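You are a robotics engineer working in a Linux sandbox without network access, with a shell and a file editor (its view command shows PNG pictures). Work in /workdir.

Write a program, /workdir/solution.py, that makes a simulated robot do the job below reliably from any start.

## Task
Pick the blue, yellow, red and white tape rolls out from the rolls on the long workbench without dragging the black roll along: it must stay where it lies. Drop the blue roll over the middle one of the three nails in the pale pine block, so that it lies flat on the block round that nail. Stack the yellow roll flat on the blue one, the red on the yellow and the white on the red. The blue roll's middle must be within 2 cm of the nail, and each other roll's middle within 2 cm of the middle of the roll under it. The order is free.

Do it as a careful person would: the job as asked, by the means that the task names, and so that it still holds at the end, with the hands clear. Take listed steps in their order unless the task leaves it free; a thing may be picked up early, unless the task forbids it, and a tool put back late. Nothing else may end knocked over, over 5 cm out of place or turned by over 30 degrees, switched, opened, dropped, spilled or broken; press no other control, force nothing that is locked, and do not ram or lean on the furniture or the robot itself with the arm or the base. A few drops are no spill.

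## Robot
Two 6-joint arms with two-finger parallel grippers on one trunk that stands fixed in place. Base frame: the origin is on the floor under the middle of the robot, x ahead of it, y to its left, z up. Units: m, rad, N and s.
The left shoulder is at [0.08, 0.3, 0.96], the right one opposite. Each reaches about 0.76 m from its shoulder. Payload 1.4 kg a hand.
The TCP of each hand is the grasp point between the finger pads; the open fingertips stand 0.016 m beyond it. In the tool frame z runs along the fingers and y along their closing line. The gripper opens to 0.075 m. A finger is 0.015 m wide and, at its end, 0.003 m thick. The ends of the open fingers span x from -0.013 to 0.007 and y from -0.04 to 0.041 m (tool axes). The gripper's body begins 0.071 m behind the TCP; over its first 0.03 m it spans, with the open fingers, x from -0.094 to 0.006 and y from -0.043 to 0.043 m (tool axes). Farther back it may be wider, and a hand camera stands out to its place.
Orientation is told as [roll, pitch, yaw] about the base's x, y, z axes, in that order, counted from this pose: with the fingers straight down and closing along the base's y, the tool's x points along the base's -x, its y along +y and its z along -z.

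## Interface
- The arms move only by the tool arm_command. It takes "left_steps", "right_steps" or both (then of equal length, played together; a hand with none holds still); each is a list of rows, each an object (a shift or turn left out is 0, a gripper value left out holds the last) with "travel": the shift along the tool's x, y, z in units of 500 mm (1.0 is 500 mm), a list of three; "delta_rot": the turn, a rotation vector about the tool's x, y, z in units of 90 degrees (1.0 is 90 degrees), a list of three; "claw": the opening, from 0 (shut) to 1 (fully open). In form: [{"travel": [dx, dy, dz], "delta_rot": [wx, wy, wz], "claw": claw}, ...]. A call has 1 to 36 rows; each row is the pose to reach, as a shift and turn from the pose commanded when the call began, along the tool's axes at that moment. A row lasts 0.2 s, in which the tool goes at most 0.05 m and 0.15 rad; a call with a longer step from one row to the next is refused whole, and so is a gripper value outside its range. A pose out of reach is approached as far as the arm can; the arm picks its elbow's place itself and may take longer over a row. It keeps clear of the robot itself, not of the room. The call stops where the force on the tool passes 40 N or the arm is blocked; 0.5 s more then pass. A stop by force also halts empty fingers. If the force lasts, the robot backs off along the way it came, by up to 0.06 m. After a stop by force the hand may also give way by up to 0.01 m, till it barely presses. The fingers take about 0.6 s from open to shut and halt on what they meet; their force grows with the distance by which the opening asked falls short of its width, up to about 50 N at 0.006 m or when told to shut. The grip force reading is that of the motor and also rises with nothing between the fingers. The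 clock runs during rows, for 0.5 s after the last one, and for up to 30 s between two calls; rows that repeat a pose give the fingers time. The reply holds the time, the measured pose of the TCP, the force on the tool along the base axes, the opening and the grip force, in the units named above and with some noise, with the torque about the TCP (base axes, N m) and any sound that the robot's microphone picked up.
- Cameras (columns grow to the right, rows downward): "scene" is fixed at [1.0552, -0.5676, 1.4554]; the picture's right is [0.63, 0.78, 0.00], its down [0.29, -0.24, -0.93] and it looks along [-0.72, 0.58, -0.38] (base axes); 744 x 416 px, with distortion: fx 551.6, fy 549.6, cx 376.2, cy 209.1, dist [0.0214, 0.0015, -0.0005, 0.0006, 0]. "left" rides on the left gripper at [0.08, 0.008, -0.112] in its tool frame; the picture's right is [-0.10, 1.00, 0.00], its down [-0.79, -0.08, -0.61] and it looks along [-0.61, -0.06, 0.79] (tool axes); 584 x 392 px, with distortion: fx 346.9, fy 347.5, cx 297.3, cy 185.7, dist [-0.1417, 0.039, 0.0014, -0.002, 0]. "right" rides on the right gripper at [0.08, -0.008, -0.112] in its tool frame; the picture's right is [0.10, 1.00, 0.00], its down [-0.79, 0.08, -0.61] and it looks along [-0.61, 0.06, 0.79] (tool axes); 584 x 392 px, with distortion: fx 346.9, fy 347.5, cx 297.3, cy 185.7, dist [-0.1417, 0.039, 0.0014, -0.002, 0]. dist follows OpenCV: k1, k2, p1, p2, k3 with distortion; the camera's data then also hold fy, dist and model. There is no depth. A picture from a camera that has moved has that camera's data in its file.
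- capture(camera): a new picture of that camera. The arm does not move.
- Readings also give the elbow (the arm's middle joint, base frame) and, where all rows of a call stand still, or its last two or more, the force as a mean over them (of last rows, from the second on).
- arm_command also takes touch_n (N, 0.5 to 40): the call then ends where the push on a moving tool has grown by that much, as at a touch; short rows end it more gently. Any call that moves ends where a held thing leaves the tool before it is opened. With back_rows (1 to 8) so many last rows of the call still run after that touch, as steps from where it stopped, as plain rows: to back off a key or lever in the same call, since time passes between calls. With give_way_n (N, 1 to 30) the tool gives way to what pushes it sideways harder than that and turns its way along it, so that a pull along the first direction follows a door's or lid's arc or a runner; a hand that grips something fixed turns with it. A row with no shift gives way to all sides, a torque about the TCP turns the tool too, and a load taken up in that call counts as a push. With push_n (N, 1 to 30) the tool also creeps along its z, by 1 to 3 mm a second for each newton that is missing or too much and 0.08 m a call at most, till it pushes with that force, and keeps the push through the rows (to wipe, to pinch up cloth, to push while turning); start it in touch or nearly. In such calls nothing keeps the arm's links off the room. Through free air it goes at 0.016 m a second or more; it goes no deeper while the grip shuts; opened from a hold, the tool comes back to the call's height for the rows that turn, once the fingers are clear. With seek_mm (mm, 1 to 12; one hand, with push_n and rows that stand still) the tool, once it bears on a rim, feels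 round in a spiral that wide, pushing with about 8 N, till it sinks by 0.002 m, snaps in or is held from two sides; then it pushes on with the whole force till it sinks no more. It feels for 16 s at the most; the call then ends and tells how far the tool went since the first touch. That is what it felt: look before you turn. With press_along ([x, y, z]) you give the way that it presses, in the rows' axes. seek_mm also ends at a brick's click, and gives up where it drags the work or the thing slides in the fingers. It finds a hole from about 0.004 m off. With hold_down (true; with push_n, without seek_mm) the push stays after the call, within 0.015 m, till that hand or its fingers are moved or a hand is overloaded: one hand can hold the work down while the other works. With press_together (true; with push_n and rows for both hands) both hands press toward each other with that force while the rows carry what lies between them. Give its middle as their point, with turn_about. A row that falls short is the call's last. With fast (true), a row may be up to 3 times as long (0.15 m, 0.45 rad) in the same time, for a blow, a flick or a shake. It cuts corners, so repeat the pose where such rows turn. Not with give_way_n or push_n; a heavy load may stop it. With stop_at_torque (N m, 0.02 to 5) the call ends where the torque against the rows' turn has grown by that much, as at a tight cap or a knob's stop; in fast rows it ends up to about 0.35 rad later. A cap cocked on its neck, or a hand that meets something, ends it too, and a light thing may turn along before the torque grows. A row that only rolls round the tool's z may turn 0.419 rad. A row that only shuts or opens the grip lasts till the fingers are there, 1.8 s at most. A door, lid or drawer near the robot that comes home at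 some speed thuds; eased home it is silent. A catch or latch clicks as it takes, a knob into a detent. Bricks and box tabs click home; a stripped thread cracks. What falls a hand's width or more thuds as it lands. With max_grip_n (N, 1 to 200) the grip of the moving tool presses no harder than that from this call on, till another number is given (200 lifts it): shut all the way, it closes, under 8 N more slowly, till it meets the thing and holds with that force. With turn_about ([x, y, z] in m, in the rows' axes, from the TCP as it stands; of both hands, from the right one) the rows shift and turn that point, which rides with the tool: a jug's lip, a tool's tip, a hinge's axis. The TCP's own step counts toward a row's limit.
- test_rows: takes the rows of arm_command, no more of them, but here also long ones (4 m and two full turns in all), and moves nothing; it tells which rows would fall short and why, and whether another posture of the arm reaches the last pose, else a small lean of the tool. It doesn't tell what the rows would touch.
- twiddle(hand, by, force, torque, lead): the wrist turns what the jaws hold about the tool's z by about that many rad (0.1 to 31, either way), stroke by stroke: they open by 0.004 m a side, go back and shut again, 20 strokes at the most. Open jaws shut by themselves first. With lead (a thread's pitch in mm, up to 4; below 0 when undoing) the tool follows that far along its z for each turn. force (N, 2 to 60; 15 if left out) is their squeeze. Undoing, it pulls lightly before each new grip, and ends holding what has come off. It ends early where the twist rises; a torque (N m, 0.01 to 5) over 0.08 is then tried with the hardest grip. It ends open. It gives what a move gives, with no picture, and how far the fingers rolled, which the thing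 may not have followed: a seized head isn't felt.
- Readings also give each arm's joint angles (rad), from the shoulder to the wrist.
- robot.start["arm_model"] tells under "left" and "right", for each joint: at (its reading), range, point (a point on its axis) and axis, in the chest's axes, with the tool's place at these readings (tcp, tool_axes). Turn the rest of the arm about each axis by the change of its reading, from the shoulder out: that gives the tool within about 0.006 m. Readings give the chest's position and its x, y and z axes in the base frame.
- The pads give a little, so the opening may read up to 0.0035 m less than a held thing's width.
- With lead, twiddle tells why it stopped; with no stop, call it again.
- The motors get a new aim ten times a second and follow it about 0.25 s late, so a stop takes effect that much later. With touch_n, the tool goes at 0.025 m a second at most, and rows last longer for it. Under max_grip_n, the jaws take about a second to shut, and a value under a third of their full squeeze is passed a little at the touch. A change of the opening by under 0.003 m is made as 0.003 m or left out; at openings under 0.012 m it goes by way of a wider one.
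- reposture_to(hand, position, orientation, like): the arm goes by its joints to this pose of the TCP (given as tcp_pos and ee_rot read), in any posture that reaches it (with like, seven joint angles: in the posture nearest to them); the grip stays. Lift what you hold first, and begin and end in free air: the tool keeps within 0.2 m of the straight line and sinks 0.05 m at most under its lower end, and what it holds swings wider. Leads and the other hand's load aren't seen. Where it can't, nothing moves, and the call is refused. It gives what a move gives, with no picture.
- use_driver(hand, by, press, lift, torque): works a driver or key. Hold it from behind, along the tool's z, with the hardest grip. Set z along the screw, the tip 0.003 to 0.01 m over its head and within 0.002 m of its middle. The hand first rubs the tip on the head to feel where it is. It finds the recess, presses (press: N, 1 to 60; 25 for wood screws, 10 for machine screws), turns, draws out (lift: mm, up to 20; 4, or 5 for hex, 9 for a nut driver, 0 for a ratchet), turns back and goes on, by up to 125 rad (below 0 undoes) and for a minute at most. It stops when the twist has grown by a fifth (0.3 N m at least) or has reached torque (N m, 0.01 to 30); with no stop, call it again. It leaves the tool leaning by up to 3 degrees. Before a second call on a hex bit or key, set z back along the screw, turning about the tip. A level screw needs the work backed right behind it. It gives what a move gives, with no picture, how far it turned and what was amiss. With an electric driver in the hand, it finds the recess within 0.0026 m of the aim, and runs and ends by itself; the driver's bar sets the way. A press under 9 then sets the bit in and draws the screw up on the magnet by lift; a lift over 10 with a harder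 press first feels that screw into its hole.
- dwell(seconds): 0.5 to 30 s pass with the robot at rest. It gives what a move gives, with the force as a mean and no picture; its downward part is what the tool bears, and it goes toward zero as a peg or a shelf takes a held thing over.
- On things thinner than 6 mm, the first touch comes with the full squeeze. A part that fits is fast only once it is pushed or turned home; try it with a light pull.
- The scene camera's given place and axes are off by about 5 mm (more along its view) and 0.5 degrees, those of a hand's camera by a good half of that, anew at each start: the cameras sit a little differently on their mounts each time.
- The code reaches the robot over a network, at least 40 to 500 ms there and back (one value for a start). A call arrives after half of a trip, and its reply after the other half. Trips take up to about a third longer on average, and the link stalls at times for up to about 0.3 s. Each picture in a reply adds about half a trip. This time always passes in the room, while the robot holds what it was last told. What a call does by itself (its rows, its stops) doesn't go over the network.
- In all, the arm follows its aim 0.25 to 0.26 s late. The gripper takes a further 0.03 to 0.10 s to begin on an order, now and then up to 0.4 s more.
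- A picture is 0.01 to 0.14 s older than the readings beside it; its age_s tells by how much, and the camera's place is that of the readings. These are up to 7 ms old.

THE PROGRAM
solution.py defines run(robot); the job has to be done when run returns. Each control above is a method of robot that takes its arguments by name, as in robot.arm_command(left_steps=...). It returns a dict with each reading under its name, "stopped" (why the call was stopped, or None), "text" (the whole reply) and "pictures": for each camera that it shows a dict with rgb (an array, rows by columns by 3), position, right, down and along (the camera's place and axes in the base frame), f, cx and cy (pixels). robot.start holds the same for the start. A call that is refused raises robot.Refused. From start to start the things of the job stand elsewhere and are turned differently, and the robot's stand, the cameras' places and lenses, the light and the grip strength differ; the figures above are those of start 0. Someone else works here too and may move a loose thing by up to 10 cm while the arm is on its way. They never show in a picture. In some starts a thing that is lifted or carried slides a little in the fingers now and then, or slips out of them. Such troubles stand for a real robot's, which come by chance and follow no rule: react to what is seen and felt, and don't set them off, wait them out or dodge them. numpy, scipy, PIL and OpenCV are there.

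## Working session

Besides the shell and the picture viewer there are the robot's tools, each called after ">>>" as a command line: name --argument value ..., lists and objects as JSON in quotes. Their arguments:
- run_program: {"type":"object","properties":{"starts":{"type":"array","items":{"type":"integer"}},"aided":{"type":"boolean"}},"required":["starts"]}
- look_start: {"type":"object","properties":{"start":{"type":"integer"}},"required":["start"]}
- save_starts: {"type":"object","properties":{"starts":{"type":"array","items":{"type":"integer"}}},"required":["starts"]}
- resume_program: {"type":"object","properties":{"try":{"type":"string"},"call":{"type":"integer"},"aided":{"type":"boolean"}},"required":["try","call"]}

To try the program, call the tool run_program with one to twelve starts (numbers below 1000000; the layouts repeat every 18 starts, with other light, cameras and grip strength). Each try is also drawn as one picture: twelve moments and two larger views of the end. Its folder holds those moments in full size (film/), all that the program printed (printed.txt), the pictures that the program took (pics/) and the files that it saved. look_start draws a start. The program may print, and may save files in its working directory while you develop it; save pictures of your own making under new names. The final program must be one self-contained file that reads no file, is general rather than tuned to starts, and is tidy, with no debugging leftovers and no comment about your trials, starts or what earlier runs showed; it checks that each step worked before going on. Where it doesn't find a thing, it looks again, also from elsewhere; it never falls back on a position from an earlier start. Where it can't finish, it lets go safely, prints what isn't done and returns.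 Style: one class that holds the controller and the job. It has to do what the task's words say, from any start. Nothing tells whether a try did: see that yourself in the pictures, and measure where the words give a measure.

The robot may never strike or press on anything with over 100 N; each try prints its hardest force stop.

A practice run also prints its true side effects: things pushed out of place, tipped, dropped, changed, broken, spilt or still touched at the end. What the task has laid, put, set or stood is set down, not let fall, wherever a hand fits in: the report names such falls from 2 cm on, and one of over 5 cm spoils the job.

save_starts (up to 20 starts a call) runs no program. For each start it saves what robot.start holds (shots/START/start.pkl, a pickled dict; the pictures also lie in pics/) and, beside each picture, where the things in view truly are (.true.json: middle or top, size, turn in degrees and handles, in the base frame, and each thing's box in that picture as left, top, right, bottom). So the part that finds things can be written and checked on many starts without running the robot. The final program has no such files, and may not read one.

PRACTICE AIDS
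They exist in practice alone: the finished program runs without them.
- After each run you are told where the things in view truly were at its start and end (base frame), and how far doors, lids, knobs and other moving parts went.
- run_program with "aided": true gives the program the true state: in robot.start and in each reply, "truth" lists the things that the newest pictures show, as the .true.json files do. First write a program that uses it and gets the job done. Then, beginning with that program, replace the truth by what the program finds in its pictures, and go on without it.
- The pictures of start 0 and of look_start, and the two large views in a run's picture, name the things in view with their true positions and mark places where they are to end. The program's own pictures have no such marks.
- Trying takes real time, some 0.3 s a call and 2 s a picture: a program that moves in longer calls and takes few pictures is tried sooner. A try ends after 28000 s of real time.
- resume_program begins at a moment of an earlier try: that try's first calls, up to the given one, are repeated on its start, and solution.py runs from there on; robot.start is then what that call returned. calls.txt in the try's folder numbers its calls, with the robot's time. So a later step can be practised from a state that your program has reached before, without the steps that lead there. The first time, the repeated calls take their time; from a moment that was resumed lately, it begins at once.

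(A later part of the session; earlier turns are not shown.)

```bash
cd /workdir; ls runs/026_start126018 runs/026_start126018/film; ls runs/026_start126018/pics | tail -4; cat > ends.py <<'E'
import cv2,glob,sys,numpy as np
ims=[]
for d in sorted(glob.glob(f'/workdir/runs/{sys.argv[1]}_start*')):
    im=cv2.imread(sorted(glob.glob(d+'/film/*'))[-1]);im=cv2.resize(im,(480,300))
    cv2.putText(im,d.split('start')[-1],(4,14),0,.5,(255,255,255),1);ims.append(im)
while len(ims)%4: ims.append(ims[0]*0)
cv2.imwrite('/workdir/pics/ends_%s.png'%sys.argv[1],np.vstack([np.hstack(ims[i:i+4]) for i in range(0,len(ims),4)]))
E
python3 ends.py 026
```

```text
runs/026_start126018:
calls.txt
film
film.png
pics
printed.txt
solution.py

runs/026_start126018/film:
00_0s.png
01_19s.png
02_31s.png
03_44s.png
04_63s.png
05_79s.png
06_98s.png
07_117s.png
08_139s.png
09_168s.png
10_199s.png
11_230s.png
197_right.json
197_right.png
199_right.json
199_right.png
```

View /workdir/pics/ends_026.png

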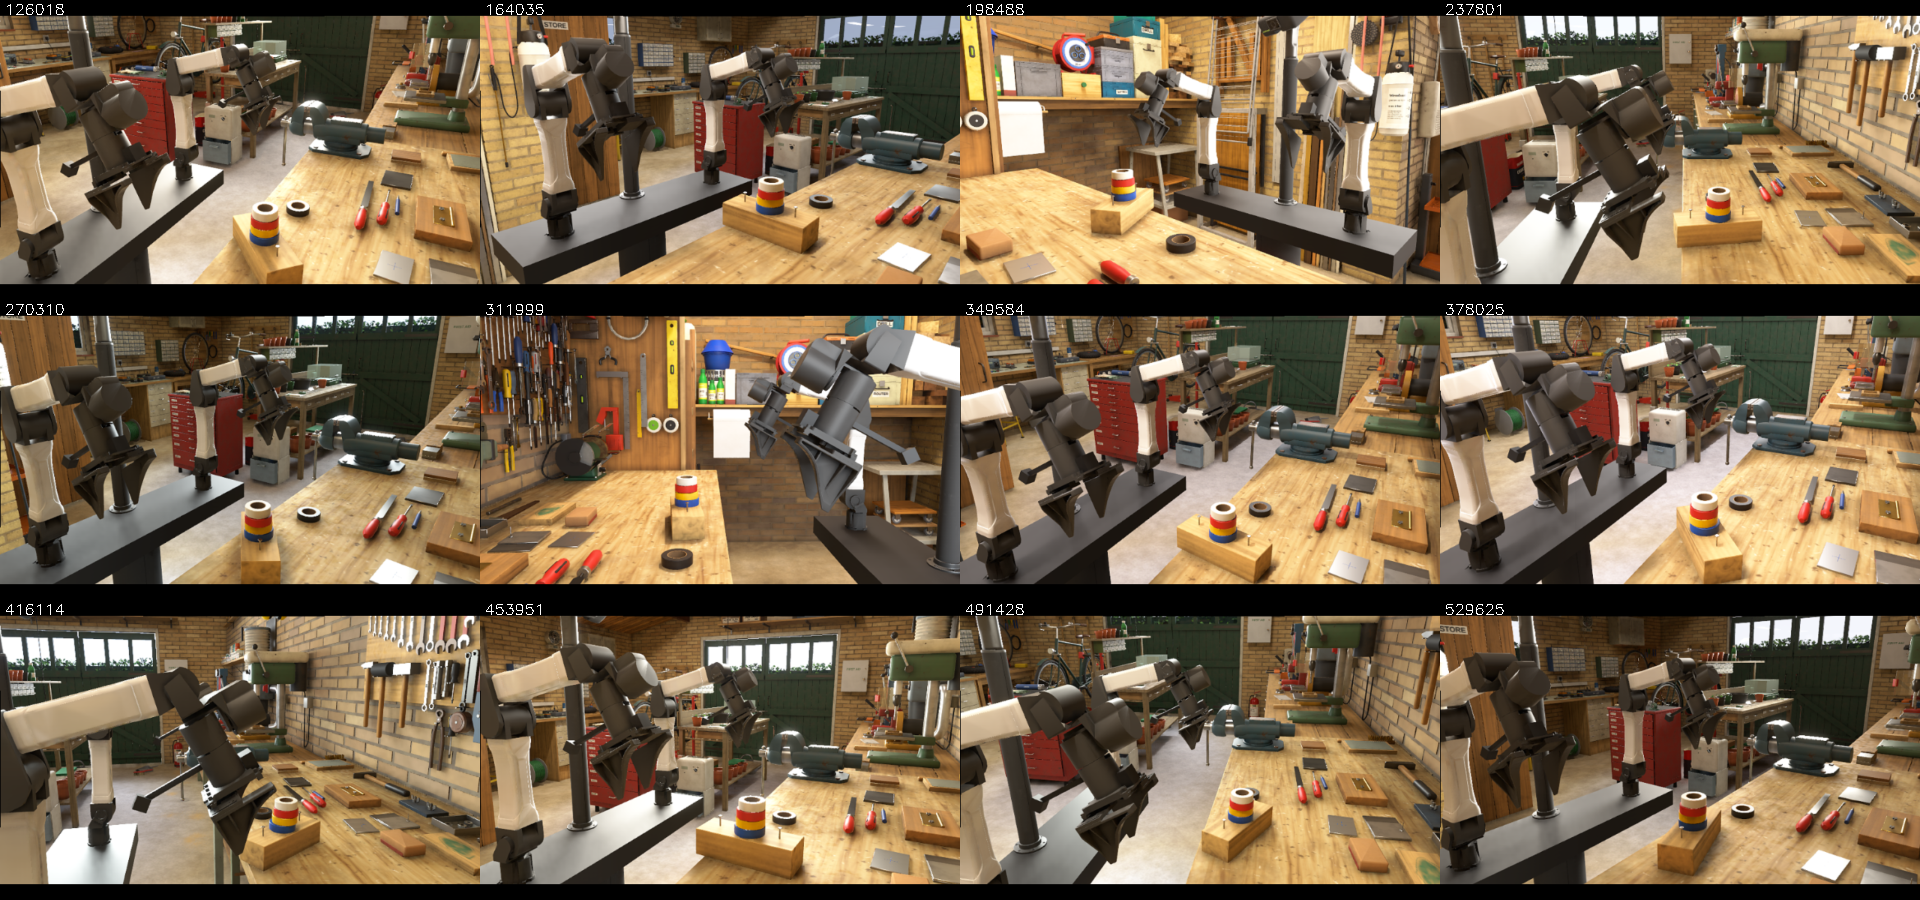

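>>> run_program --starts '[558246,596155,633992,672081,709558,747395,785046,822742,860567,898553,936380,974178]'

```text
start 558246: the program ran to its end; ended at 220 s after 158 calls; force stops 0; side effects: none; picture: runs/027_start558246/film.png
truly, at the start (base frame, m): tape roll middle [0.56, 0.088, 0.977], turned -180.0 degrees; pine block middle [0.562, -0.111, 0.96], turned 119.0 degrees; tape roll middle [0.555, 0.08, 0.958], turned 180.0 degrees; tape roll middle [0.604, 0.065, 0.939], turned -180.0 degrees; tape roll middle [0.549, 0.055, 0.939], turned -180.0 degrees; tape roll middle [0.57, 0.13, 0.939], turned -180.0 degrees; first started nail middle [0.596, -0.172, 0.995], slid to 0.0 (shut 0.0, open 0.023); second started nail middle [0.562, -0.111, 0.995], slid to 0.0 (shut 0.0, open 0.023); third started nail middle [0.528, -0.05, 0.995], slid to 0.0 (shut 0.0, open 0.023); bench vice spindle handle middle [0.332, 0.695, 0.966], turned to -0.0 degrees (shut 0.0, open 4320.0); hex key middle [0.683, -0.315, 0.706], turned -89.0 degrees; hex key middle [0.683, -0.436, 0.706], turned -92.0 degrees; hex key drawer middle [0.699, -0.41, 0.72], slid to 0.0 (shut 0.0, open 0.296); flat file middle [0.737, 0.25, 0.943], turned -89.0 degrees
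truly, at the end (base frame, m): tape roll middle [0.563, -0.114, 0.999], turned 168.0 degrees; pine block middle [0.562, -0.111, 0.96], turned 119.0 degrees; tape roll middle [0.562, -0.115, 1.018], turned 170.0 degrees; tape roll middle [0.563, -0.117, 1.037], turned 169.0 degrees; tape roll middle [0.563, -0.115, 1.056], turned -130.0 degrees; first started nail middle [0.596, -0.172, 0.995], slid to 0.0 (shut 0.0, open 0.023); third started nail middle [0.528, -0.05, 0.995], slid to 0.0 (shut 0.0, open 0.023); tape roll middle [0.57, 0.13, 0.939], turned 180.0 degrees; flat file middle [0.737, 0.25, 0.943], turned -89.0 degrees; bench vice moving jaw middle [0.47, 0.695, 1.025], slid to -0.0 (shut 0.0, open 0.072); bench vice spindle handle middle [0.332, 0.695, 0.966], turned to -0.0 degrees (shut 0.0, open 4320.0)
truly, parts that move: first started nail slides from 0 (shut) to 23 (open) mm: 0 at the start, 0 to 0 on the way, 0 at the end; second started nail slides from 0 (shut) to 23 (open) mm: 0 at the start, 0 to 0 on the way, 0 at the end; third started nail slides from 0 (shut) to 23 (open) mm: 0 at the start, 0 to 0 on the way, 0 at the end; bench vice spindle handle turns from 0 (shut) to 4320 (open) degrees: -0 at the start, -0 to -0 on the way, -0 at the end; hex key drawer slides from 0 (shut) to 296 (open) mm: 0 at the start, 0 to 0 on the way, 0 at the end; bench vice moving jaw slides from 0 (shut) to 72 (open) mm: -0 at the start, -0 to -0 on the way, -0 at the end; bench vice swivel body turns from -45 (shut) to 45 (open) degrees: 0 at the start, 0 to 0 on the way, 0 at the end; second slotted screw turns from 0 (shut) to 720 (open) degrees: 0 at the start, 0 to 0 on the way, 0 at the end
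Done: the four rolls are stacked round the middle nail.

start 596155: the program ran to its end; ended at 196 s after 134 calls; force stops 0; side effects: none; picture: runs/027_start596155/film.png
truly, at the start (base frame, m): tape roll middle [0.56, 0.088, 0.977], turned -180.0 degrees; pine block middle [0.566, -0.114, 0.96], turned -126.0 degrees; tape roll middle [0.555, 0.08, 0.958], turned 180.0 degrees; tape roll middle [0.604, 0.065, 0.939], turned -180.0 degrees; tape roll middle [0.549, 0.055, 0.939], turned -180.0 degrees; third started nail middle [0.525, -0.171, 0.995], slid to 0.0 (shut 0.0, open 0.023); second started nail middle [0.566, -0.114, 0.995], slid to 0.0 (shut 0.0, open 0.023); first started nail middle [0.607, -0.057, 0.995], slid to 0.0 (shut 0.0, open 0.023); bench vice spindle handle middle [0.332, 0.695, 0.966], turned to -0.0 degrees (shut 0.0, open 4320.0); hex key middle [0.683, -0.315, 0.706], turned -89.0 degrees; hex key middle [0.683, -0.436, 0.706], turned -92.0 degrees; hex key drawer middle [0.699, -0.41, 0.72], slid to 0.0 (shut 0.0, open 0.296)
truly, at the end (base frame, m): tape roll middle [0.566, -0.115, 0.999], turned 166.0 degrees; pine block middle [0.566, -0.114, 0.96], turned -126.0 degrees; tape roll middle [0.566, -0.117, 1.018], turned 166.0 degrees; tape roll middle [0.565, -0.12, 1.037], turned 169.0 degrees; tape roll middle [0.564, -0.119, 1.056], turned 166.0 degrees; third started nail middle [0.525, -0.171, 0.995], slid to 0.0 (shut 0.0, open 0.023); tape roll middle [0.57, 0.13, 0.939], turned 180.0 degrees; first started nail middle [0.607, -0.057, 0.995], slid to 0.0 (shut 0.0, open 0.023); bench vice moving jaw middle [0.47, 0.695, 1.025], slid to -0.0 (shut 0.0, open 0.072); flat file middle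 [0.737, 0.25, 0.943], turned -89.0 degrees; bench vice spindle handle middle [0.332, 0.695, 0.966], turned to -0.0 degrees (shut 0.0, open 4320.0)
truly, parts that move: third started nail slides from 0 (shut) to 23 (open) mm: 0 at the start, 0 to 0 on the way, 0 at the end; second started nail slides from 0 (shut) to 23 (open) mm: 0 at the start, 0 to 0 on the way, 0 at the end; first started nail slides from 0 (shut) to 23 (open) mm: 0 at the start, 0 to 0 on the way, 0 at the end; bench vice spindle handle turns from 0 (shut) to 4320 (open) degrees: -0 at the start, -0 to -0 on the way, -0 at the end; hex key drawer slides from 0 (shut) to 296 (open) mm: 0 at the start, 0 to 0 on the way, 0 at the end; bench vice moving jaw slides from 0 (shut) to 72 (open) mm: -0 at the start, -0 to -0 on the way, -0 at the end; bench vice swivel body turns from -45 (shut) to 45 (open) degrees: 0 at the start, 0 to 0 on the way, 0 at the end; second slotted screw turns from 0 (shut) to 720 (open) degrees: 0 at the start, 0 to 0 on the way, 0 at the end
Done: the four rolls are stacked round the middle nail.

start 633992: the program ran to its end; ended at 160 s after 133 calls; force stops 0; side effects: none; picture: runs/027_start633992/film.png
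truly, at the start (base frame, m): tape roll middle [0.56, 0.238, 0.977], turned -180.0 degrees; pine block middle [0.554, 0.028, 0.96], turned -33.0 degrees; tape roll middle [0.555, 0.23, 0.958], turned 180.0 degrees; tape roll middle [0.604, 0.215, 0.939], turned -180.0 degrees; tape roll middle [0.549, 0.205, 0.939], turned -180.0 degrees; first started nail middle [0.495, 0.066, 0.995], slid to 0.0 (shut 0.0, open 0.023); second started nail middle [0.554, 0.028, 0.995], slid to 0.0 (shut 0.0, open 0.023); hex key middle [0.683, -0.286, 0.706], turned -92.0 degrees; hex key middle [0.683, -0.165, 0.706], turned -89.0 degrees; hex key drawer middle [0.699, -0.26, 0.72], slid to 0.0 (shut 0.0, open 0.296); flat file middle [0.737, 0.4, 0.943], turned -89.0 degrees; third started nail middle [0.613, -0.01, 0.995], slid to 0.0 (shut 0.0, open 0.023); wrench socket middle [0.626, -0.573, 0.721], turned -91.0 degrees
truly, at the end (base frame, m): tape roll middle [0.56, 0.026, 0.999], turned 158.0 degrees; pine block middle [0.554, 0.028, 0.96], turned -32.0 degrees; tape roll middle [0.559, 0.024, 1.018], turned 118.0 degrees; tape roll middle [0.561, 0.02, 1.037], turned -178.0 degrees; tape roll middle [0.562, 0.017, 1.056], turned 122.0 degrees; tape roll middle [0.57, 0.28, 0.939], turned 180.0 degrees; first started nail middle [0.495, 0.066, 0.995], slid to 0.0 (shut 0.0, open 0.023); third started nail middle [0.613, -0.01, 0.995], slid to 0.0 (shut 0.0, open 0.023); flat file middle [0.737, 0.4, 0.943], turned -89.0 degrees
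truly, parts that move: first started nail slides from 0 (shut) to 23 (open) mm: 0 at the start, 0 to 0 on the way, 0 at the end; second started nail slides from 0 (shut) to 23 (open) mm: 0 at the start, 0 to 0 on the way, 0 at the end; hex key drawer slides from 0 (shut) to 296 (open) mm: 0 at the start, 0 to 0 on the way, 0 at the end; third started nail slides from 0 (shut) to 23 (open) mm: 0 at the start, 0 to 0 on the way, 0 at the end; first slotted screw turns from 0 (shut) to 720 (open) degrees: 0 at the start, 0 to 0 on the way, 0 at the end; second slotted screw turns from 0 (shut) to 720 (open) degrees: 0 at the start, 0 to 0 on the way, 0 at the end
Done: the four rolls are stacked round the middle nail.

start 672081: the program ran to its end; ended at 205 s after 164 calls; force stops 0; side effects: none; picture: runs/027_start672081/film.png
truly, at the start (base frame, m): tape roll middle [0.56, 0.138, 0.977], turned -180.0 degrees; pine block middle [0.563, -0.063, 0.96], turned -51.0 degrees; tape roll middle [0.555, 0.13, 0.958], turned 180.0 degrees; tape roll middle [0.604, 0.115, 0.939], turned -180.0 degrees; tape roll middle [0.549, 0.105, 0.939], turned -180.0 degrees; tape roll middle [0.57, 0.18, 0.939], turned -180.0 degrees; second started nail middle [0.563, -0.063, 0.995], slid to 0.0 (shut 0.0, open 0.023); third started nail middle [0.607, -0.118, 0.995], slid to 0.0 (shut 0.0, open 0.023); first started nail middle [0.519, -0.008, 0.995], slid to 0.0 (shut 0.0, open 0.023); hex key middle [0.683, -0.265, 0.706], turned -89.0 degrees; hex key middle [0.683, -0.386, 0.706], turned -92.0 degrees; hex key drawer middle [0.699, -0.36, 0.72], slid to 0.0 (shut 0.0, open 0.296); flat file middle [0.737, 0.3, 0.943], turned -89.0 degrees
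truly, at the end (base frame, m): tape roll middle [0.566, -0.066, 0.999], turned 175.0 degrees; pine block middle [0.563, -0.063, 0.96], turned -51.0 degrees; tape roll middle [0.568, -0.069, 1.018], turned -152.0 degrees; tape roll middle [0.57, -0.074, 1.037], turned 174.0 degrees; tape roll middle [0.571, -0.073, 1.056], turned -125.0 degrees; tape roll middle [0.57, 0.18, 0.939], turned -180.0 degrees; third started nail middle [0.607, -0.118, 0.995], slid to 0.0 (shut 0.0, open 0.023); first started nail middle [0.519, -0.008, 0.995], slid to 0.0 (shut 0.0, open 0.023); flat file middle [0.737, 0.3, 0.943], turned -89.0 degrees; flat screwdriver middle [0.792, 0.305, 0.943], turned -91.0 degrees
truly, parts that move: second started nail slides from 0 (shut) to 23 (open) mm: 0 at the start, 0 to 0 on the way, 0 at the end; third started nail slides from 0 (shut) to 23 (open) mm: 0 at the start, 0 to 0 on the way, 0 at the end; first started nail slides from 0 (shut) to 23 (open) mm: 0 at the start, 0 to 0 on the way, 0 at the end; hex key drawer slides from 0 (shut) to 296 (open) mm: 0 at the start, 0 to 0 on the way, 0 at the end; second slotted screw turns from 0 (shut) to 720 (open) degrees: 0 at the start, 0 to 0 on the way, 0 at the end; first slotted screw turns from 0 (shut) to 720 (open) degrees: 0 at the start, 0 to 0 on the way, 0 at the end
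Done: the four rolls are stacked round the middle nail.

start 709558: the program ran to its end; ended at 200 s after 143 calls; force stops 0; side effects: none; picture: runs/027_start709558/film.png
truly, at the start (base frame, m): tape roll middle [0.61, 0.038, 0.977], turned -180.0 degrees; pine block middle [0.612, -0.161, 0.96], turned -123.0 degrees; tape roll middle [0.605, 0.03, 0.958], turned 180.0 degrees; tape roll middle [0.654, 0.015, 0.939], turned -180.0 degrees; third started nail middle [0.573, -0.219, 0.995], slid to 0.0 (shut 0.0, open 0.023); second started nail middle [0.612, -0.161, 0.995], slid to 0.0 (shut 0.0, open 0.023); tape roll middle [0.62, 0.08, 0.939], turned -180.0 degrees; first started nail middle [0.651, -0.103, 0.995], slid to 0.0 (shut 0.0, open 0.023); bench vice spindle handle middle [0.382, 0.645, 0.966], turned to -0.0 degrees (shut 0.0, open 4320.0); bench vice moving jaw middle [0.52, 0.645, 1.025], slid to -0.0 (shut 0.0, open 0.072); hex key drawer middle [0.749, -0.46, 0.72], slid to 0.0 (shut 0.0, open 0.296); flat file middle [0.787, 0.2, 0.943], turned -89.0 degrees; bench vice swivel body middle [0.616, 0.645, 1.017], turned to 0.0 degrees (shut -45.0, open 45.0)
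truly, at the end (base frame, m): tape roll middle [0.613, -0.163, 0.999], turned 165.0 degrees; pine block middle [0.612, -0.161, 0.96], turned -123.0 degrees; tape roll middle [0.617, -0.162, 1.018], turned 152.0 degrees; tape roll middle [0.618, -0.162, 1.037], turned 167.0 degrees; tape roll middle [0.62, -0.162, 1.056], turned 165.0 degrees; third started nail middle [0.573, -0.219, 0.995], slid to 0.0 (shut 0.0, open 0.023); first started nail middle [0.651, -0.103, 0.995], slid to 0.0 (shut 0.0, open 0.023); tape roll middle [0.62, 0.08, 0.939], turned 180.0 degrees; bench vice spindle handle middle [0.382, 0.645, 0.966], turned to -0.0 degrees (shut 0.0, open 4320.0); bench vice moving jaw middle [0.52, 0.645, 1.025], slid to -0.0 (shut 0.0, open 0.072); bench vice swivel body middle [0.616, 0.645, 1.017], turned to 0.0 degrees (shut -45.0, open 45.0)
truly, parts that move: third started nail slides from 0 (shut) to 23 (open) mm: 0 at the start, 0 to 0 on the way, 0 at the end; second started nail slides from 0 (shut) to 23 (open) mm: 0 at the start, 0 to 0 on the way, 0 at the end; first started nail slides from 0 (shut) to 23 (open) mm: 0 at the start, 0 to 0 on the way, 0 at the end; bench vice spindle handle turns from 0 (shut) to 4320 (open) degrees: -0 at the start, -0 to -0 on the way, -0 at the end; bench vice moving jaw slides from 0 (shut) to 72 (open) mm: -0 at the start, -0 to -0 on the way, -0 at the end; hex key drawer slides from 0 (shut) to 296 (open) mm: 0 at the start, 0 to 0 on the way, 0 at the end; bench vice swivel body turns from -45 (shut) to 45 (open) degrees: 0 at the start, 0 to 0 on the way, 0 at the end; second slotted screw turns from 0 (shut) to 720 (open) degrees: 0 at the start, 0 to 0 on the way, 0 at the end
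Done: the four rolls are stacked round the middle nail.

start 747395: the program ran to its end; ended at 170 s after 136 calls; force stops 0; side effects: none; picture: runs/027_start747395/film.png
truly, at the start (base frame, m): tape roll middle [0.56, 0.088, 0.977], turned -180.0 degrees; pine block middle [0.555, -0.111, 0.96], turned -15.0 degrees; tape roll middle [0.555, 0.08, 0.958], turned 180.0 degrees; tape roll middle [0.604, 0.065, 0.939], turned -180.0 degrees; tape roll middle [0.549, 0.055, 0.939], turned -180.0 degrees; first started nail middle [0.487, -0.093, 0.995], slid to 0.0 (shut 0.0, open 0.023); tape roll middle [0.57, 0.13, 0.939], turned -180.0 degrees; second started nail middle [0.555, -0.111, 0.995], slid to 0.0 (shut 0.0, open 0.023); third started nail middle [0.623, -0.129, 0.995], slid to 0.0 (shut 0.0, open 0.023); bench vice spindle handle middle [0.332, 0.695, 0.966], turned to -0.0 degrees (shut 0.0, open 4320.0); hex key middle [0.683, -0.315, 0.706], turned -89.0 degrees; hex key middle [0.683, -0.436, 0.706], turned -92.0 degrees; hex key drawer middle [0.699, -0.41, 0.72], slid to 0.0 (shut 0.0, open 0.296); bench vice moving jaw middle [0.47, 0.695, 1.025], slid to -0.0 (shut 0.0, open 0.072)
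truly, at the end (base frame, m): tape roll middle [0.555, -0.112, 0.999], turned 170.0 degrees; pine block middle [0.555, -0.111, 0.96], turned -15.0 degrees; tape roll middle [0.556, -0.113, 1.018], turned 168.0 degrees; tape roll middle [0.556, -0.117, 1.037], turned 170.0 degrees; tape roll middle [0.556, -0.116, 1.056], turned 169.0 degrees; first started nail middle [0.487, -0.093, 0.995], slid to 0.0 (shut 0.0, open 0.023); tape roll middle [0.57, 0.13, 0.939], turned 180.0 degrees; third started nail middle [0.623, -0.129, 0.995], slid to 0.0 (shut 0.0, open 0.023); flat file middle [0.737, 0.25, 0.943], turned -89.0 degrees; bench vice moving jaw middle [0.47, 0.695, 1.025], slid to -0.0 (shut 0.0, open 0.072); bench vice spindle handle middle [0.332, 0.695, 0.966], turned to -0.0 degrees (shut 0.0, open 4320.0); bench vice swivel body middle [0.566, 0.695, 1.017], turned to 0.0 degrees (shut -45.0, open 45.0); flat screwdriver middle [0.792, 0.255, 0.943], turned -91.0 degrees
truly, parts that move: first started nail slides from 0 (shut) to 23 (open) mm: 0 at the start, 0 to 0 on the way, 0 at the end; second started nail slides from 0 (shut) to 23 (open) mm: 0 at the start, 0 to 0 on the way, 0 at the end; third started nail slides from 0 (shut) to 23 (open) mm: 0 at the start, 0 to 0 on the way, 0 at the end; bench vice spindle handle turns from 0 (shut) to 4320 (open) degrees: -0 at the start, -0 to -0 on the way, -0 at the end; hex key drawer slides from 0 (shut) to 296 (open) mm: 0 at the start, 0 to 0 on the way, 0 at the end; bench vice moving jaw slides from 0 (shut) to 72 (open) mm: -0 at the start, -0 to -0 on the way, -0 at the end; bench vice swivel body turns from -45 (shut) to 45 (open) degrees: 0 at the start, 0 to 0 on the way, 0 at the end;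 second slotted screw turns from 0 (shut) to 720 (open) degrees: 0 at the start, 0 to 0 on the way, 0 at the end
Done: the four rolls are stacked round the middle nail.

start 785046: the program ran to its end; ended at 215 s after 161 calls; force stops 0; side effects: none; picture: runs/027_start785046/film.png
truly, at the start (base frame, m): tape roll middle [0.56, 0.088, 0.977], turned -180.0 degrees; pine block middle [0.562, -0.111, 0.96], turned 119.0 degrees; tape roll middle [0.555, 0.08, 0.958], turned 180.0 degrees; tape roll middle [0.604, 0.065, 0.939], turned -180.0 degrees; tape roll middle [0.549, 0.055, 0.939], turned -180.0 degrees; tape roll middle [0.57, 0.13, 0.939], turned -180.0 degrees; first started nail middle [0.596, -0.172, 0.995], slid to 0.0 (shut 0.0, open 0.023); second started nail middle [0.562, -0.111, 0.995], slid to 0.0 (shut 0.0, open 0.023); third started nail middle [0.528, -0.05, 0.995], slid to 0.0 (shut 0.0, open 0.023); bench vice spindle handle middle [0.332, 0.695, 0.966], turned to -0.0 degrees (shut 0.0, open 4320.0); hex key middle [0.683, -0.315, 0.706], turned -89.0 degrees; hex key middle [0.683, -0.436, 0.706], turned -92.0 degrees; hex key drawer middle [0.699, -0.41, 0.72], slid to 0.0 (shut 0.0, open 0.296); bench vice moving jaw middle [0.47, 0.695, 1.025], slid to -0.0 (shut 0.0, open 0.072)
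truly, at the end (base frame, m): tape roll middle [0.563, -0.113, 0.999], turned 170.0 degrees; pine block middle [0.562, -0.111, 0.96], turned 119.0 degrees; tape roll middle [0.563, -0.114, 1.018], turned 171.0 degrees; tape roll middle [0.565, -0.118, 1.037], turned 170.0 degrees; tape roll middle [0.565, -0.116, 1.056], turned -130.0 degrees; first started nail middle [0.596, -0.172, 0.995], slid to 0.0 (shut 0.0, open 0.023); tape roll middle [0.57, 0.13, 0.939], turned 180.0 degrees; third started nail middle [0.528, -0.05, 0.995], slid to 0.0 (shut 0.0, open 0.023); flat file middle [0.737, 0.25, 0.943], turned -89.0 degrees; bench vice moving jaw middle [0.47, 0.695, 1.025], slid to -0.0 (shut 0.0, open 0.072); bench vice spindle handle middle [0.332, 0.695, 0.966], turned to -0.0 degrees (shut 0.0, open 4320.0)
truly, parts that move: first started nail slides from 0 (shut) to 23 (open) mm: 0 at the start, 0 to 0 on the way, 0 at the end; second started nail slides from 0 (shut) to 23 (open) mm: 0 at the start, 0 to 0 on the way, 0 at the end; third started nail slides from 0 (shut) to 23 (open) mm: 0 at the start, 0 to 0 on the way, 0 at the end; bench vice spindle handle turns from 0 (shut) to 4320 (open) degrees: -0 at the start, -0 to -0 on the way, -0 at the end; hex key drawer slides from 0 (shut) to 296 (open) mm: 0 at the start, 0 to 0 on the way, 0 at the end; bench vice moving jaw slides from 0 (shut) to 72 (open) mm: -0 at the start, -0 to -0 on the way, -0 at the end; bench vice swivel body turns from -45 (shut) to 45 (open) degrees: 0 at the start, 0 to 0 on the way, 0 at the end; second slotted screw turns from 0 (shut) to 720 (open) degrees: 0 at the start, 0 to 0 on the way, 0 at the end
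Done: the four rolls are stacked round the middle nail.

start 822742: the program ran to its end; ended at 242 s after 165 calls; force stops 0; side effects: none; picture: runs/027_start822742/film.png
truly, at the start (base frame, m): tape roll middle [0.61, 0.038, 0.977], turned -180.0 degrees; pine block middle [0.612, -0.161, 0.96], turned -123.0 degrees; tape roll middle [0.605, 0.03, 0.958], turned 180.0 degrees; tape roll middle [0.654, 0.015, 0.939], turned -180.0 degrees; tape roll middle [0.599, 0.005, 0.939], turned -180.0 degrees; third started nail middle [0.573, -0.219, 0.995], slid to 0.0 (shut 0.0, open 0.023); second started nail middle [0.612, -0.161, 0.995], slid to 0.0 (shut 0.0, open 0.023); tape roll middle [0.62, 0.08, 0.939], turned -180.0 degrees; first started nail middle [0.651, -0.103, 0.995], slid to 0.0 (shut 0.0, open 0.023); bench vice spindle handle middle [0.382, 0.645, 0.966], turned to -0.0 degrees (shut 0.0, open 4320.0); bench vice moving jaw middle [0.52, 0.645, 1.025], slid to -0.0 (shut 0.0, open 0.072); hex key drawer middle [0.749, -0.46, 0.72], slid to 0.0 (shut 0.0, open 0.296); flat file middle [0.787, 0.2, 0.943], turned -89.0 degrees; bench vice swivel body middle [0.616, 0.645, 1.017], turned to 0.0 degrees (shut -45.0, open 45.0)
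truly, at the end (base frame, m): tape roll middle [0.612, -0.163, 0.999], turned 163.0 degrees; pine block middle [0.612, -0.161, 0.96], turned -123.0 degrees; tape roll middle [0.611, -0.165, 1.018], turned 155.0 degrees; tape roll middle [0.612, -0.164, 1.037], turned 163.0 degrees; tape roll middle [0.609, -0.165, 1.056], turned 172.0 degrees; third started nail middle [0.573, -0.219, 0.995], slid to 0.0 (shut 0.0, open 0.023); first started nail middle [0.651, -0.103, 0.995], slid to 0.0 (shut 0.0, open 0.023); bench vice spindle handle middle [0.382, 0.645, 0.966], turned to -0.0 degrees (shut 0.0, open 4320.0); tape roll middle [0.616, 0.084, 0.939], turned 179.0 degrees; bench vice moving jaw middle [0.52, 0.645, 1.025], slid to -0.0 (shut 0.0, open 0.072); bench vice swivel body middle [0.616, 0.645, 1.017], turned to 0.0 degrees (shut -45.0, open 45.0)
truly, parts that move: third started nail slides from 0 (shut) to 23 (open) mm: 0 at the start, 0 to 0 on the way, 0 at the end; second started nail slides from 0 (shut) to 23 (open) mm: 0 at the start, 0 to 0 on the way, 0 at the end; first started nail slides from 0 (shut) to 23 (open) mm: 0 at the start, 0 to 0 on the way, 0 at the end; bench vice spindle handle turns from 0 (shut) to 4320 (open) degrees: -0 at the start, -0 to -0 on the way, -0 at the end; bench vice moving jaw slides from 0 (shut) to 72 (open) mm: -0 at the start, -0 to -0 on the way, -0 at the end; hex key drawer slides from 0 (shut) to 296 (open) mm: 0 at the start, 0 to 0 on the way, 0 at the end; bench vice swivel body turns from -45 (shut) to 45 (open) degrees: 0 at the start, 0 to 0 on the way, 0 at the end; second slotted screw turns from 0 (shut) to 720 (open) degrees: 0 at the start, 0 to 0 on the way, 0 at the end
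Setback: the yellow one has moved
Setback: the blue one has moved
Done: the four rolls are stacked round the middle nail.

start 860567: the program ran to its end; ended at 231 s after 164 calls; force stops 0; side effects: none; picture: runs/027_start860567/film.png
truly, at the start (base frame, m): tape roll middle [0.61, 0.088, 0.977], turned -180.0 degrees; pine block middle [0.617, -0.111, 0.96], turned -83.0 degrees; tape roll middle [0.605, 0.08, 0.958], turned 180.0 degrees; tape roll middle [0.654, 0.065, 0.939], turned -180.0 degrees; tape roll middle [0.599, 0.055, 0.939], turned -180.0 degrees; third started nail middle [0.625, -0.18, 0.995], slid to 0.0 (shut 0.0, open 0.023); tape roll middle [0.62, 0.13, 0.939], turned -180.0 degrees; second started nail middle [0.617, -0.111, 0.995], slid to 0.0 (shut 0.0, open 0.023); first started nail middle [0.609, -0.042, 0.995], slid to 0.0 (shut 0.0, open 0.023); bench vice spindle handle middle [0.382, 0.695, 0.966], turned to -0.0 degrees (shut 0.0, open 4320.0); hex key drawer middle [0.749, -0.41, 0.72], slid to 0.0 (shut 0.0, open 0.296); flat file middle [0.787, 0.25, 0.943], turned -89.0 degrees; bench vice moving jaw middle [0.52, 0.695, 1.025], slid to -0.0 (shut 0.0, open 0.072); drill bit drawer middle [0.749, -0.41, 0.627], slid to 0.0 (shut 0.0, open 0.296)
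truly, at the end (base frame, m): tape roll middle [0.615, -0.112, 0.999], turned 165.0 degrees; pine block middle [0.617, -0.111, 0.96], turned -83.0 degrees; tape roll middle [0.618, -0.111, 1.018], turned 171.0 degrees; tape roll middle [0.618, -0.115, 1.037], turned 171.0 degrees; tape roll middle [0.615, -0.115, 1.056], turned -130.0 degrees; third started nail middle [0.625, -0.18, 0.995], slid to 0.0 (shut 0.0, open 0.023); tape roll middle [0.62, 0.13, 0.939], turned -180.0 degrees; first started nail middle [0.609, -0.042, 0.995], slid to 0.0 (shut 0.0, open 0.023); bench vice spindle handle middle [0.382, 0.695, 0.966], turned to -0.0 degrees (shut 0.0, open 4320.0); bench vice moving jaw middle [0.52, 0.695, 1.025], slid to -0.0 (shut 0.0, open 0.072)
truly, parts that move: third started nail slides from 0 (shut) to 23 (open) mm: 0 at the start, 0 to 0 on the way, 0 at the end; second started nail slides from 0 (shut) to 23 (open) mm: 0 at the start, 0 to 0 on the way, 0 at the end; first started nail slides from 0 (shut) to 23 (open) mm: 0 at the start, 0 to 0 on the way, 0 at the end; bench vice spindle handle turns from 0 (shut) to 4320 (open) degrees: -0 at the start, -0 to -0 on the way, -0 at the end; hex key drawer slides from 0 (shut) to 296 (open) mm: 0 at the start, 0 to 0 on the way, 0 at the end; bench vice moving jaw slides from 0 (shut) to 72 (open) mm: -0 at the start, -0 to -0 on the way, -0 at the end; drill bit drawer slides from 0 (shut) to 296 (open) mm: 0 at the start, 0 to 0 on the way, 0 at the end; second slotted screw turns from 0 (shut) to 720 (open) degrees: 0 at the start, 0 to 0 on the way, 0 at the end
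Done: the four rolls are stacked round the middle nail.

start 898553: the program ran to its end; ended at 292 s after 188 calls; force stops 0; side effects: none; picture: runs/027_start898553/film.png
truly, at the start (base frame, m): tape roll middle [0.56, 0.188, 0.977], turned -180.0 degrees; pine block middle [0.559, -0.011, 0.96], turned -75.0 degrees; tape roll middle [0.555, 0.18, 0.958], turned 180.0 degrees; tape roll middle [0.604, 0.165, 0.939], turned -180.0 degrees; tape roll middle [0.549, 0.155, 0.939], turned -180.0 degrees; tape roll middle [0.57, 0.23, 0.939], turned -180.0 degrees; first started nail middle [0.541, 0.057, 0.995], slid to 0.0 (shut 0.0, open 0.023); hex key middle [0.683, -0.336, 0.706], turned -92.0 degrees; hex key middle [0.683, -0.215, 0.706], turned -89.0 degrees; hex key drawer middle [0.699, -0.31, 0.72], slid to 0.0 (shut 0.0, open 0.296); flat file middle [0.737, 0.35, 0.943], turned -89.0 degrees
truly, at the end (base frame, m): tape roll middle [0.56, -0.012, 0.999], turned 174.0 degrees; pine block middle [0.559, -0.011, 0.96], turned -75.0 degrees; tape roll middle [0.56, -0.016, 1.018], turned 117.0 degrees; tape roll middle [0.562, -0.02, 1.037], turned 178.0 degrees; tape roll middle [0.56, -0.023, 1.056], turned -147.0 degrees; tape roll middle [0.571, 0.231, 0.939], turned 179.0 degrees; first started nail middle [0.541, 0.057, 0.995], slid to 0.0 (shut 0.0, open 0.023); third started nail middle [0.577, -0.079, 0.995], slid to 0.0 (shut 0.0, open 0.023); flat file middle [0.737, 0.35, 0.943], turned -89.0 degrees; flat screwdriver middle [0.792, 0.355, 0.943], turned -91.0 degrees
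truly, parts that move: first started nail slides from 0 (shut) to 23 (open) mm: 0 at the start, 0 to 0 on the way, 0 at the end; hex key drawer slides from 0 (shut) to 296 (open) mm: 0 at the start, 0 to 0 on the way, 0 at the end; second started nail slides from 0 (shut) to 23 (open) mm: 0 at the start, 0 to 0 on the way, 0 at the end; third started nail slides from 0 (shut) to 23 (open) mm: 0 at the start, 0 to 0 on the way, 0 at the end; second slotted screw turns from 0 (shut) to 720 (open) degrees: 0 at the start, 0 to 0 on the way, 0 at the end; first slotted screw turns from 0 (shut) to 720 (open) degrees: 0 at the start, 0 to 0 on the way, 0 at the end
Setback: the left arm was stopped: stopped in row 1 (left hand): the held thing left the tool; the commanded pose is now the measured one
Setback: the black one has moved
Done: the four rolls are stacked round the middle nail.

start 936380: the program ran to its end; ended at 208 s after 150 calls; force stops 0; side effects: none; picture: runs/027_start936380/film.png
truly, at the start (base frame, m): tape roll middle [0.61, 0.088, 0.977], turned -180.0 degrees; pine block middle [0.604, -0.116, 0.96], turned -148.0 degrees; tape roll middle [0.605, 0.08, 0.958], turned 180.0 degrees; tape roll middle [0.654, 0.065, 0.939], turned -180.0 degrees; tape roll middle [0.599, 0.055, 0.939], turned -180.0 degrees; third started nail middle [0.545, -0.153, 0.995], slid to 0.0 (shut 0.0, open 0.023); tape roll middle [0.62, 0.13, 0.939], turned -180.0 degrees; second started nail middle [0.604, -0.116, 0.995], slid to 0.0 (shut 0.0, open 0.023); first started nail middle [0.663, -0.079, 0.995], slid to 0.0 (shut 0.0, open 0.023); hex key drawer middle [0.749, -0.41, 0.72], slid to 0.0 (shut 0.0, open 0.296); bench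 vice spindle handle middle [0.382, 0.695, 0.966], turned to -0.0 degrees (shut 0.0, open 4320.0); flat file middle [0.787, 0.25, 0.943], turned -89.0 degrees; bench vice moving jaw middle [0.52, 0.695, 1.025], slid to -0.0 (shut 0.0, open 0.072); drill bit drawer middle [0.749, -0.41, 0.627], slid to 0.0 (shut 0.0, open 0.296)
truly, at the end (base frame, m): tape roll middle [0.608, -0.118, 0.999], turned 166.0 degrees; pine block middle [0.604, -0.116, 0.96], turned -148.0 degrees; tape roll middle [0.609, -0.119, 1.018], turned 168.0 degrees; tape roll middle [0.611, -0.119, 1.037], turned -177.0 degrees; tape roll middle [0.612, -0.117, 1.056], turned 168.0 degrees; third started nail middle [0.545, -0.153, 0.995], slid to 0.0 (shut 0.0, open 0.023); tape roll middle [0.62, 0.13, 0.939], turned -180.0 degrees; first started nail middle [0.663, -0.079, 0.995], slid to 0.0 (shut 0.0, open 0.023); bench vice spindle handle middle [0.382, 0.695, 0.966], turned to -0.0 degrees (shut 0.0, open 4320.0); bench vice moving jaw middle [0.52, 0.695, 1.025], slid to -0.0 (shut 0.0, open 0.072)
truly, parts that move: third started nail slides from 0 (shut) to 23 (open) mm: 0 at the start, 0 to 0 on the way, 0 at the end; second started nail slides from 0 (shut) to 23 (open) mm: 0 at the start, 0 to 0 on the way, 0 at the end; first started nail slides from 0 (shut) to 23 (open) mm: 0 at the start, 0 to 0 on the way, 0 at the end; hex key drawer slides from 0 (shut) to 296 (open) mm: 0 at the start, 0 to 0 on the way, 0 at the end; bench vice spindle handle turns from 0 (shut) to 4320 (open) degrees: -0 at the start, -0 to -0 on the way, -0 at the end; bench vice moving jaw slides from 0 (shut) to 72 (open) mm: -0 at the start, -0 to -0 on the way, -0 at the end; drill bit drawer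 slides from 0 (shut) to 296 (open) mm: 0 at the start, 0 to 0 on the way, 0 at the end; second slotted screw turns from 0 (shut) to 720 (open) degrees: 0 at the start, 0 to 0 on the way, 0 at the end
Setback: the black one has moved
Done: the four rolls are stacked round the middle nail.

start 974178: the program ran to its end; ended at 205 s after 152 calls; force stops 0; side effects: none; picture: runs/027_start974178/film.png
truly, at the start (base frame, m): tape roll middle [0.56, 0.088, 0.977], turned -180.0 degrees; pine block middle [0.565, -0.11, 0.96], turned -45.0 degrees; tape roll middle [0.555, 0.08, 0.958], turned 180.0 degrees; tape roll middle [0.604, 0.065, 0.939], turned -180.0 degrees; tape roll middle [0.549, 0.055, 0.939], turned -180.0 degrees; tape roll middle [0.57, 0.13, 0.939], turned -180.0 degrees; first started nail middle [0.516, -0.06, 0.995], slid to 0.0 (shut 0.0, open 0.023); second started nail middle [0.565, -0.11, 0.995], slid to 0.0 (shut 0.0, open 0.023); third started nail middle [0.614, -0.16, 0.995], slid to 0.0 (shut 0.0, open 0.023); bench vice spindle handle middle [0.332, 0.695, 0.966], turned to -0.0 degrees (shut 0.0, open 4320.0); hex key middle [0.683, -0.315, 0.706], turned -89.0 degrees; hex key middle [0.683, -0.436, 0.706], turned -92.0 degrees; hex key drawer middle [0.699, -0.41, 0.72], slid to 0.0 (shut 0.0, open 0.296); bench vice moving jaw middle [0.47, 0.695, 1.025], slid to -0.0 (shut 0.0, open 0.072)
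truly, at the end (base frame, m): tape roll middle [0.562, -0.112, 0.999], turned 171.0 degrees; pine block middle [0.565, -0.11, 0.96], turned -45.0 degrees; tape roll middle [0.562, -0.111, 1.018], turned 164.0 degrees; tape roll middle [0.564, -0.112, 1.037], turned 170.0 degrees; tape roll middle [0.566, -0.112, 1.056], turned -127.0 degrees; third started nail middle [0.614, -0.16, 0.995], slid to 0.0 (shut 0.0, open 0.023); tape roll middle [0.57, 0.13, 0.939], turned 180.0 degrees; first started nail middle [0.516, -0.06, 0.995], slid to 0.0 (shut 0.0, open 0.023); flat file middle [0.737, 0.25, 0.943], turned -89.0 degrees; bench vice moving jaw middle [0.47, 0.695, 1.025], slid to -0.0 (shut 0.0, open 0.072); bench vice spindle handle middle [0.332, 0.695, 0.966], turned to -0.0 degrees (shut 0.0, open 4320.0)
truly, parts that move: first started nail slides from 0 (shut) to 23 (open) mm: 0 at the start, 0 to 0 on the way, 0 at the end; second started nail slides from 0 (shut) to 23 (open) mm: 0 at the start, 0 to 0 on the way, 0 at the end; third started nail slides from 0 (shut) to 23 (open) mm: 0 at the start, 0 to 0 on the way, 0 at the end; bench vice spindle handle turns from 0 (shut) to 4320 (open) degrees: -0 at the start, -0 to -0 on the way, -0 at the end; hex key drawer slides from 0 (shut) to 296 (open) mm: 0 at the start, 0 to 0 on the way, 0 at the end; bench vice moving jaw slides from 0 (shut) to 72 (open) mm: -0 at the start, -0 to -0 on the way, -0 at the end; bench vice swivel body turns from -45 (shut) to 45 (open) degrees: 0 at the start, 0 to 0 on the way, 0 at the end; second slotted screw turns from 0 (shut) to 720 (open) degrees: 0 at the start, 0 to 0 on the way, 0 at the end
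Done: the four rolls are stacked round the middle nail.
```

```bash
cd /workdir && md5sum solution.py && python3 ends.py 027 && ls runs | grep 027 && cat runs/027_start822742/printed.txt && echo ---- && cat runs/027_start898553/printed.txt
```

```text
ca83ed49365a22c843f95f26b9b2c07f  solution.py
027_start558246
027_start596155
027_start633992
027_start672081
027_start709558
027_start747395
027_start785046
027_start822742
027_start860567
027_start898553
027_start936380
027_start974178
Setback: the yellow one has moved
Setback: the blue one has moved
Done: the four rolls are stacked round the middle nail.
----
Setback: the left arm was stopped: stopped in row 1 (left hand): the held thing left the tool; the commanded pose is now the measured one
Setback: the black one has moved
Done: the four rolls are stacked round the middle nail.
```

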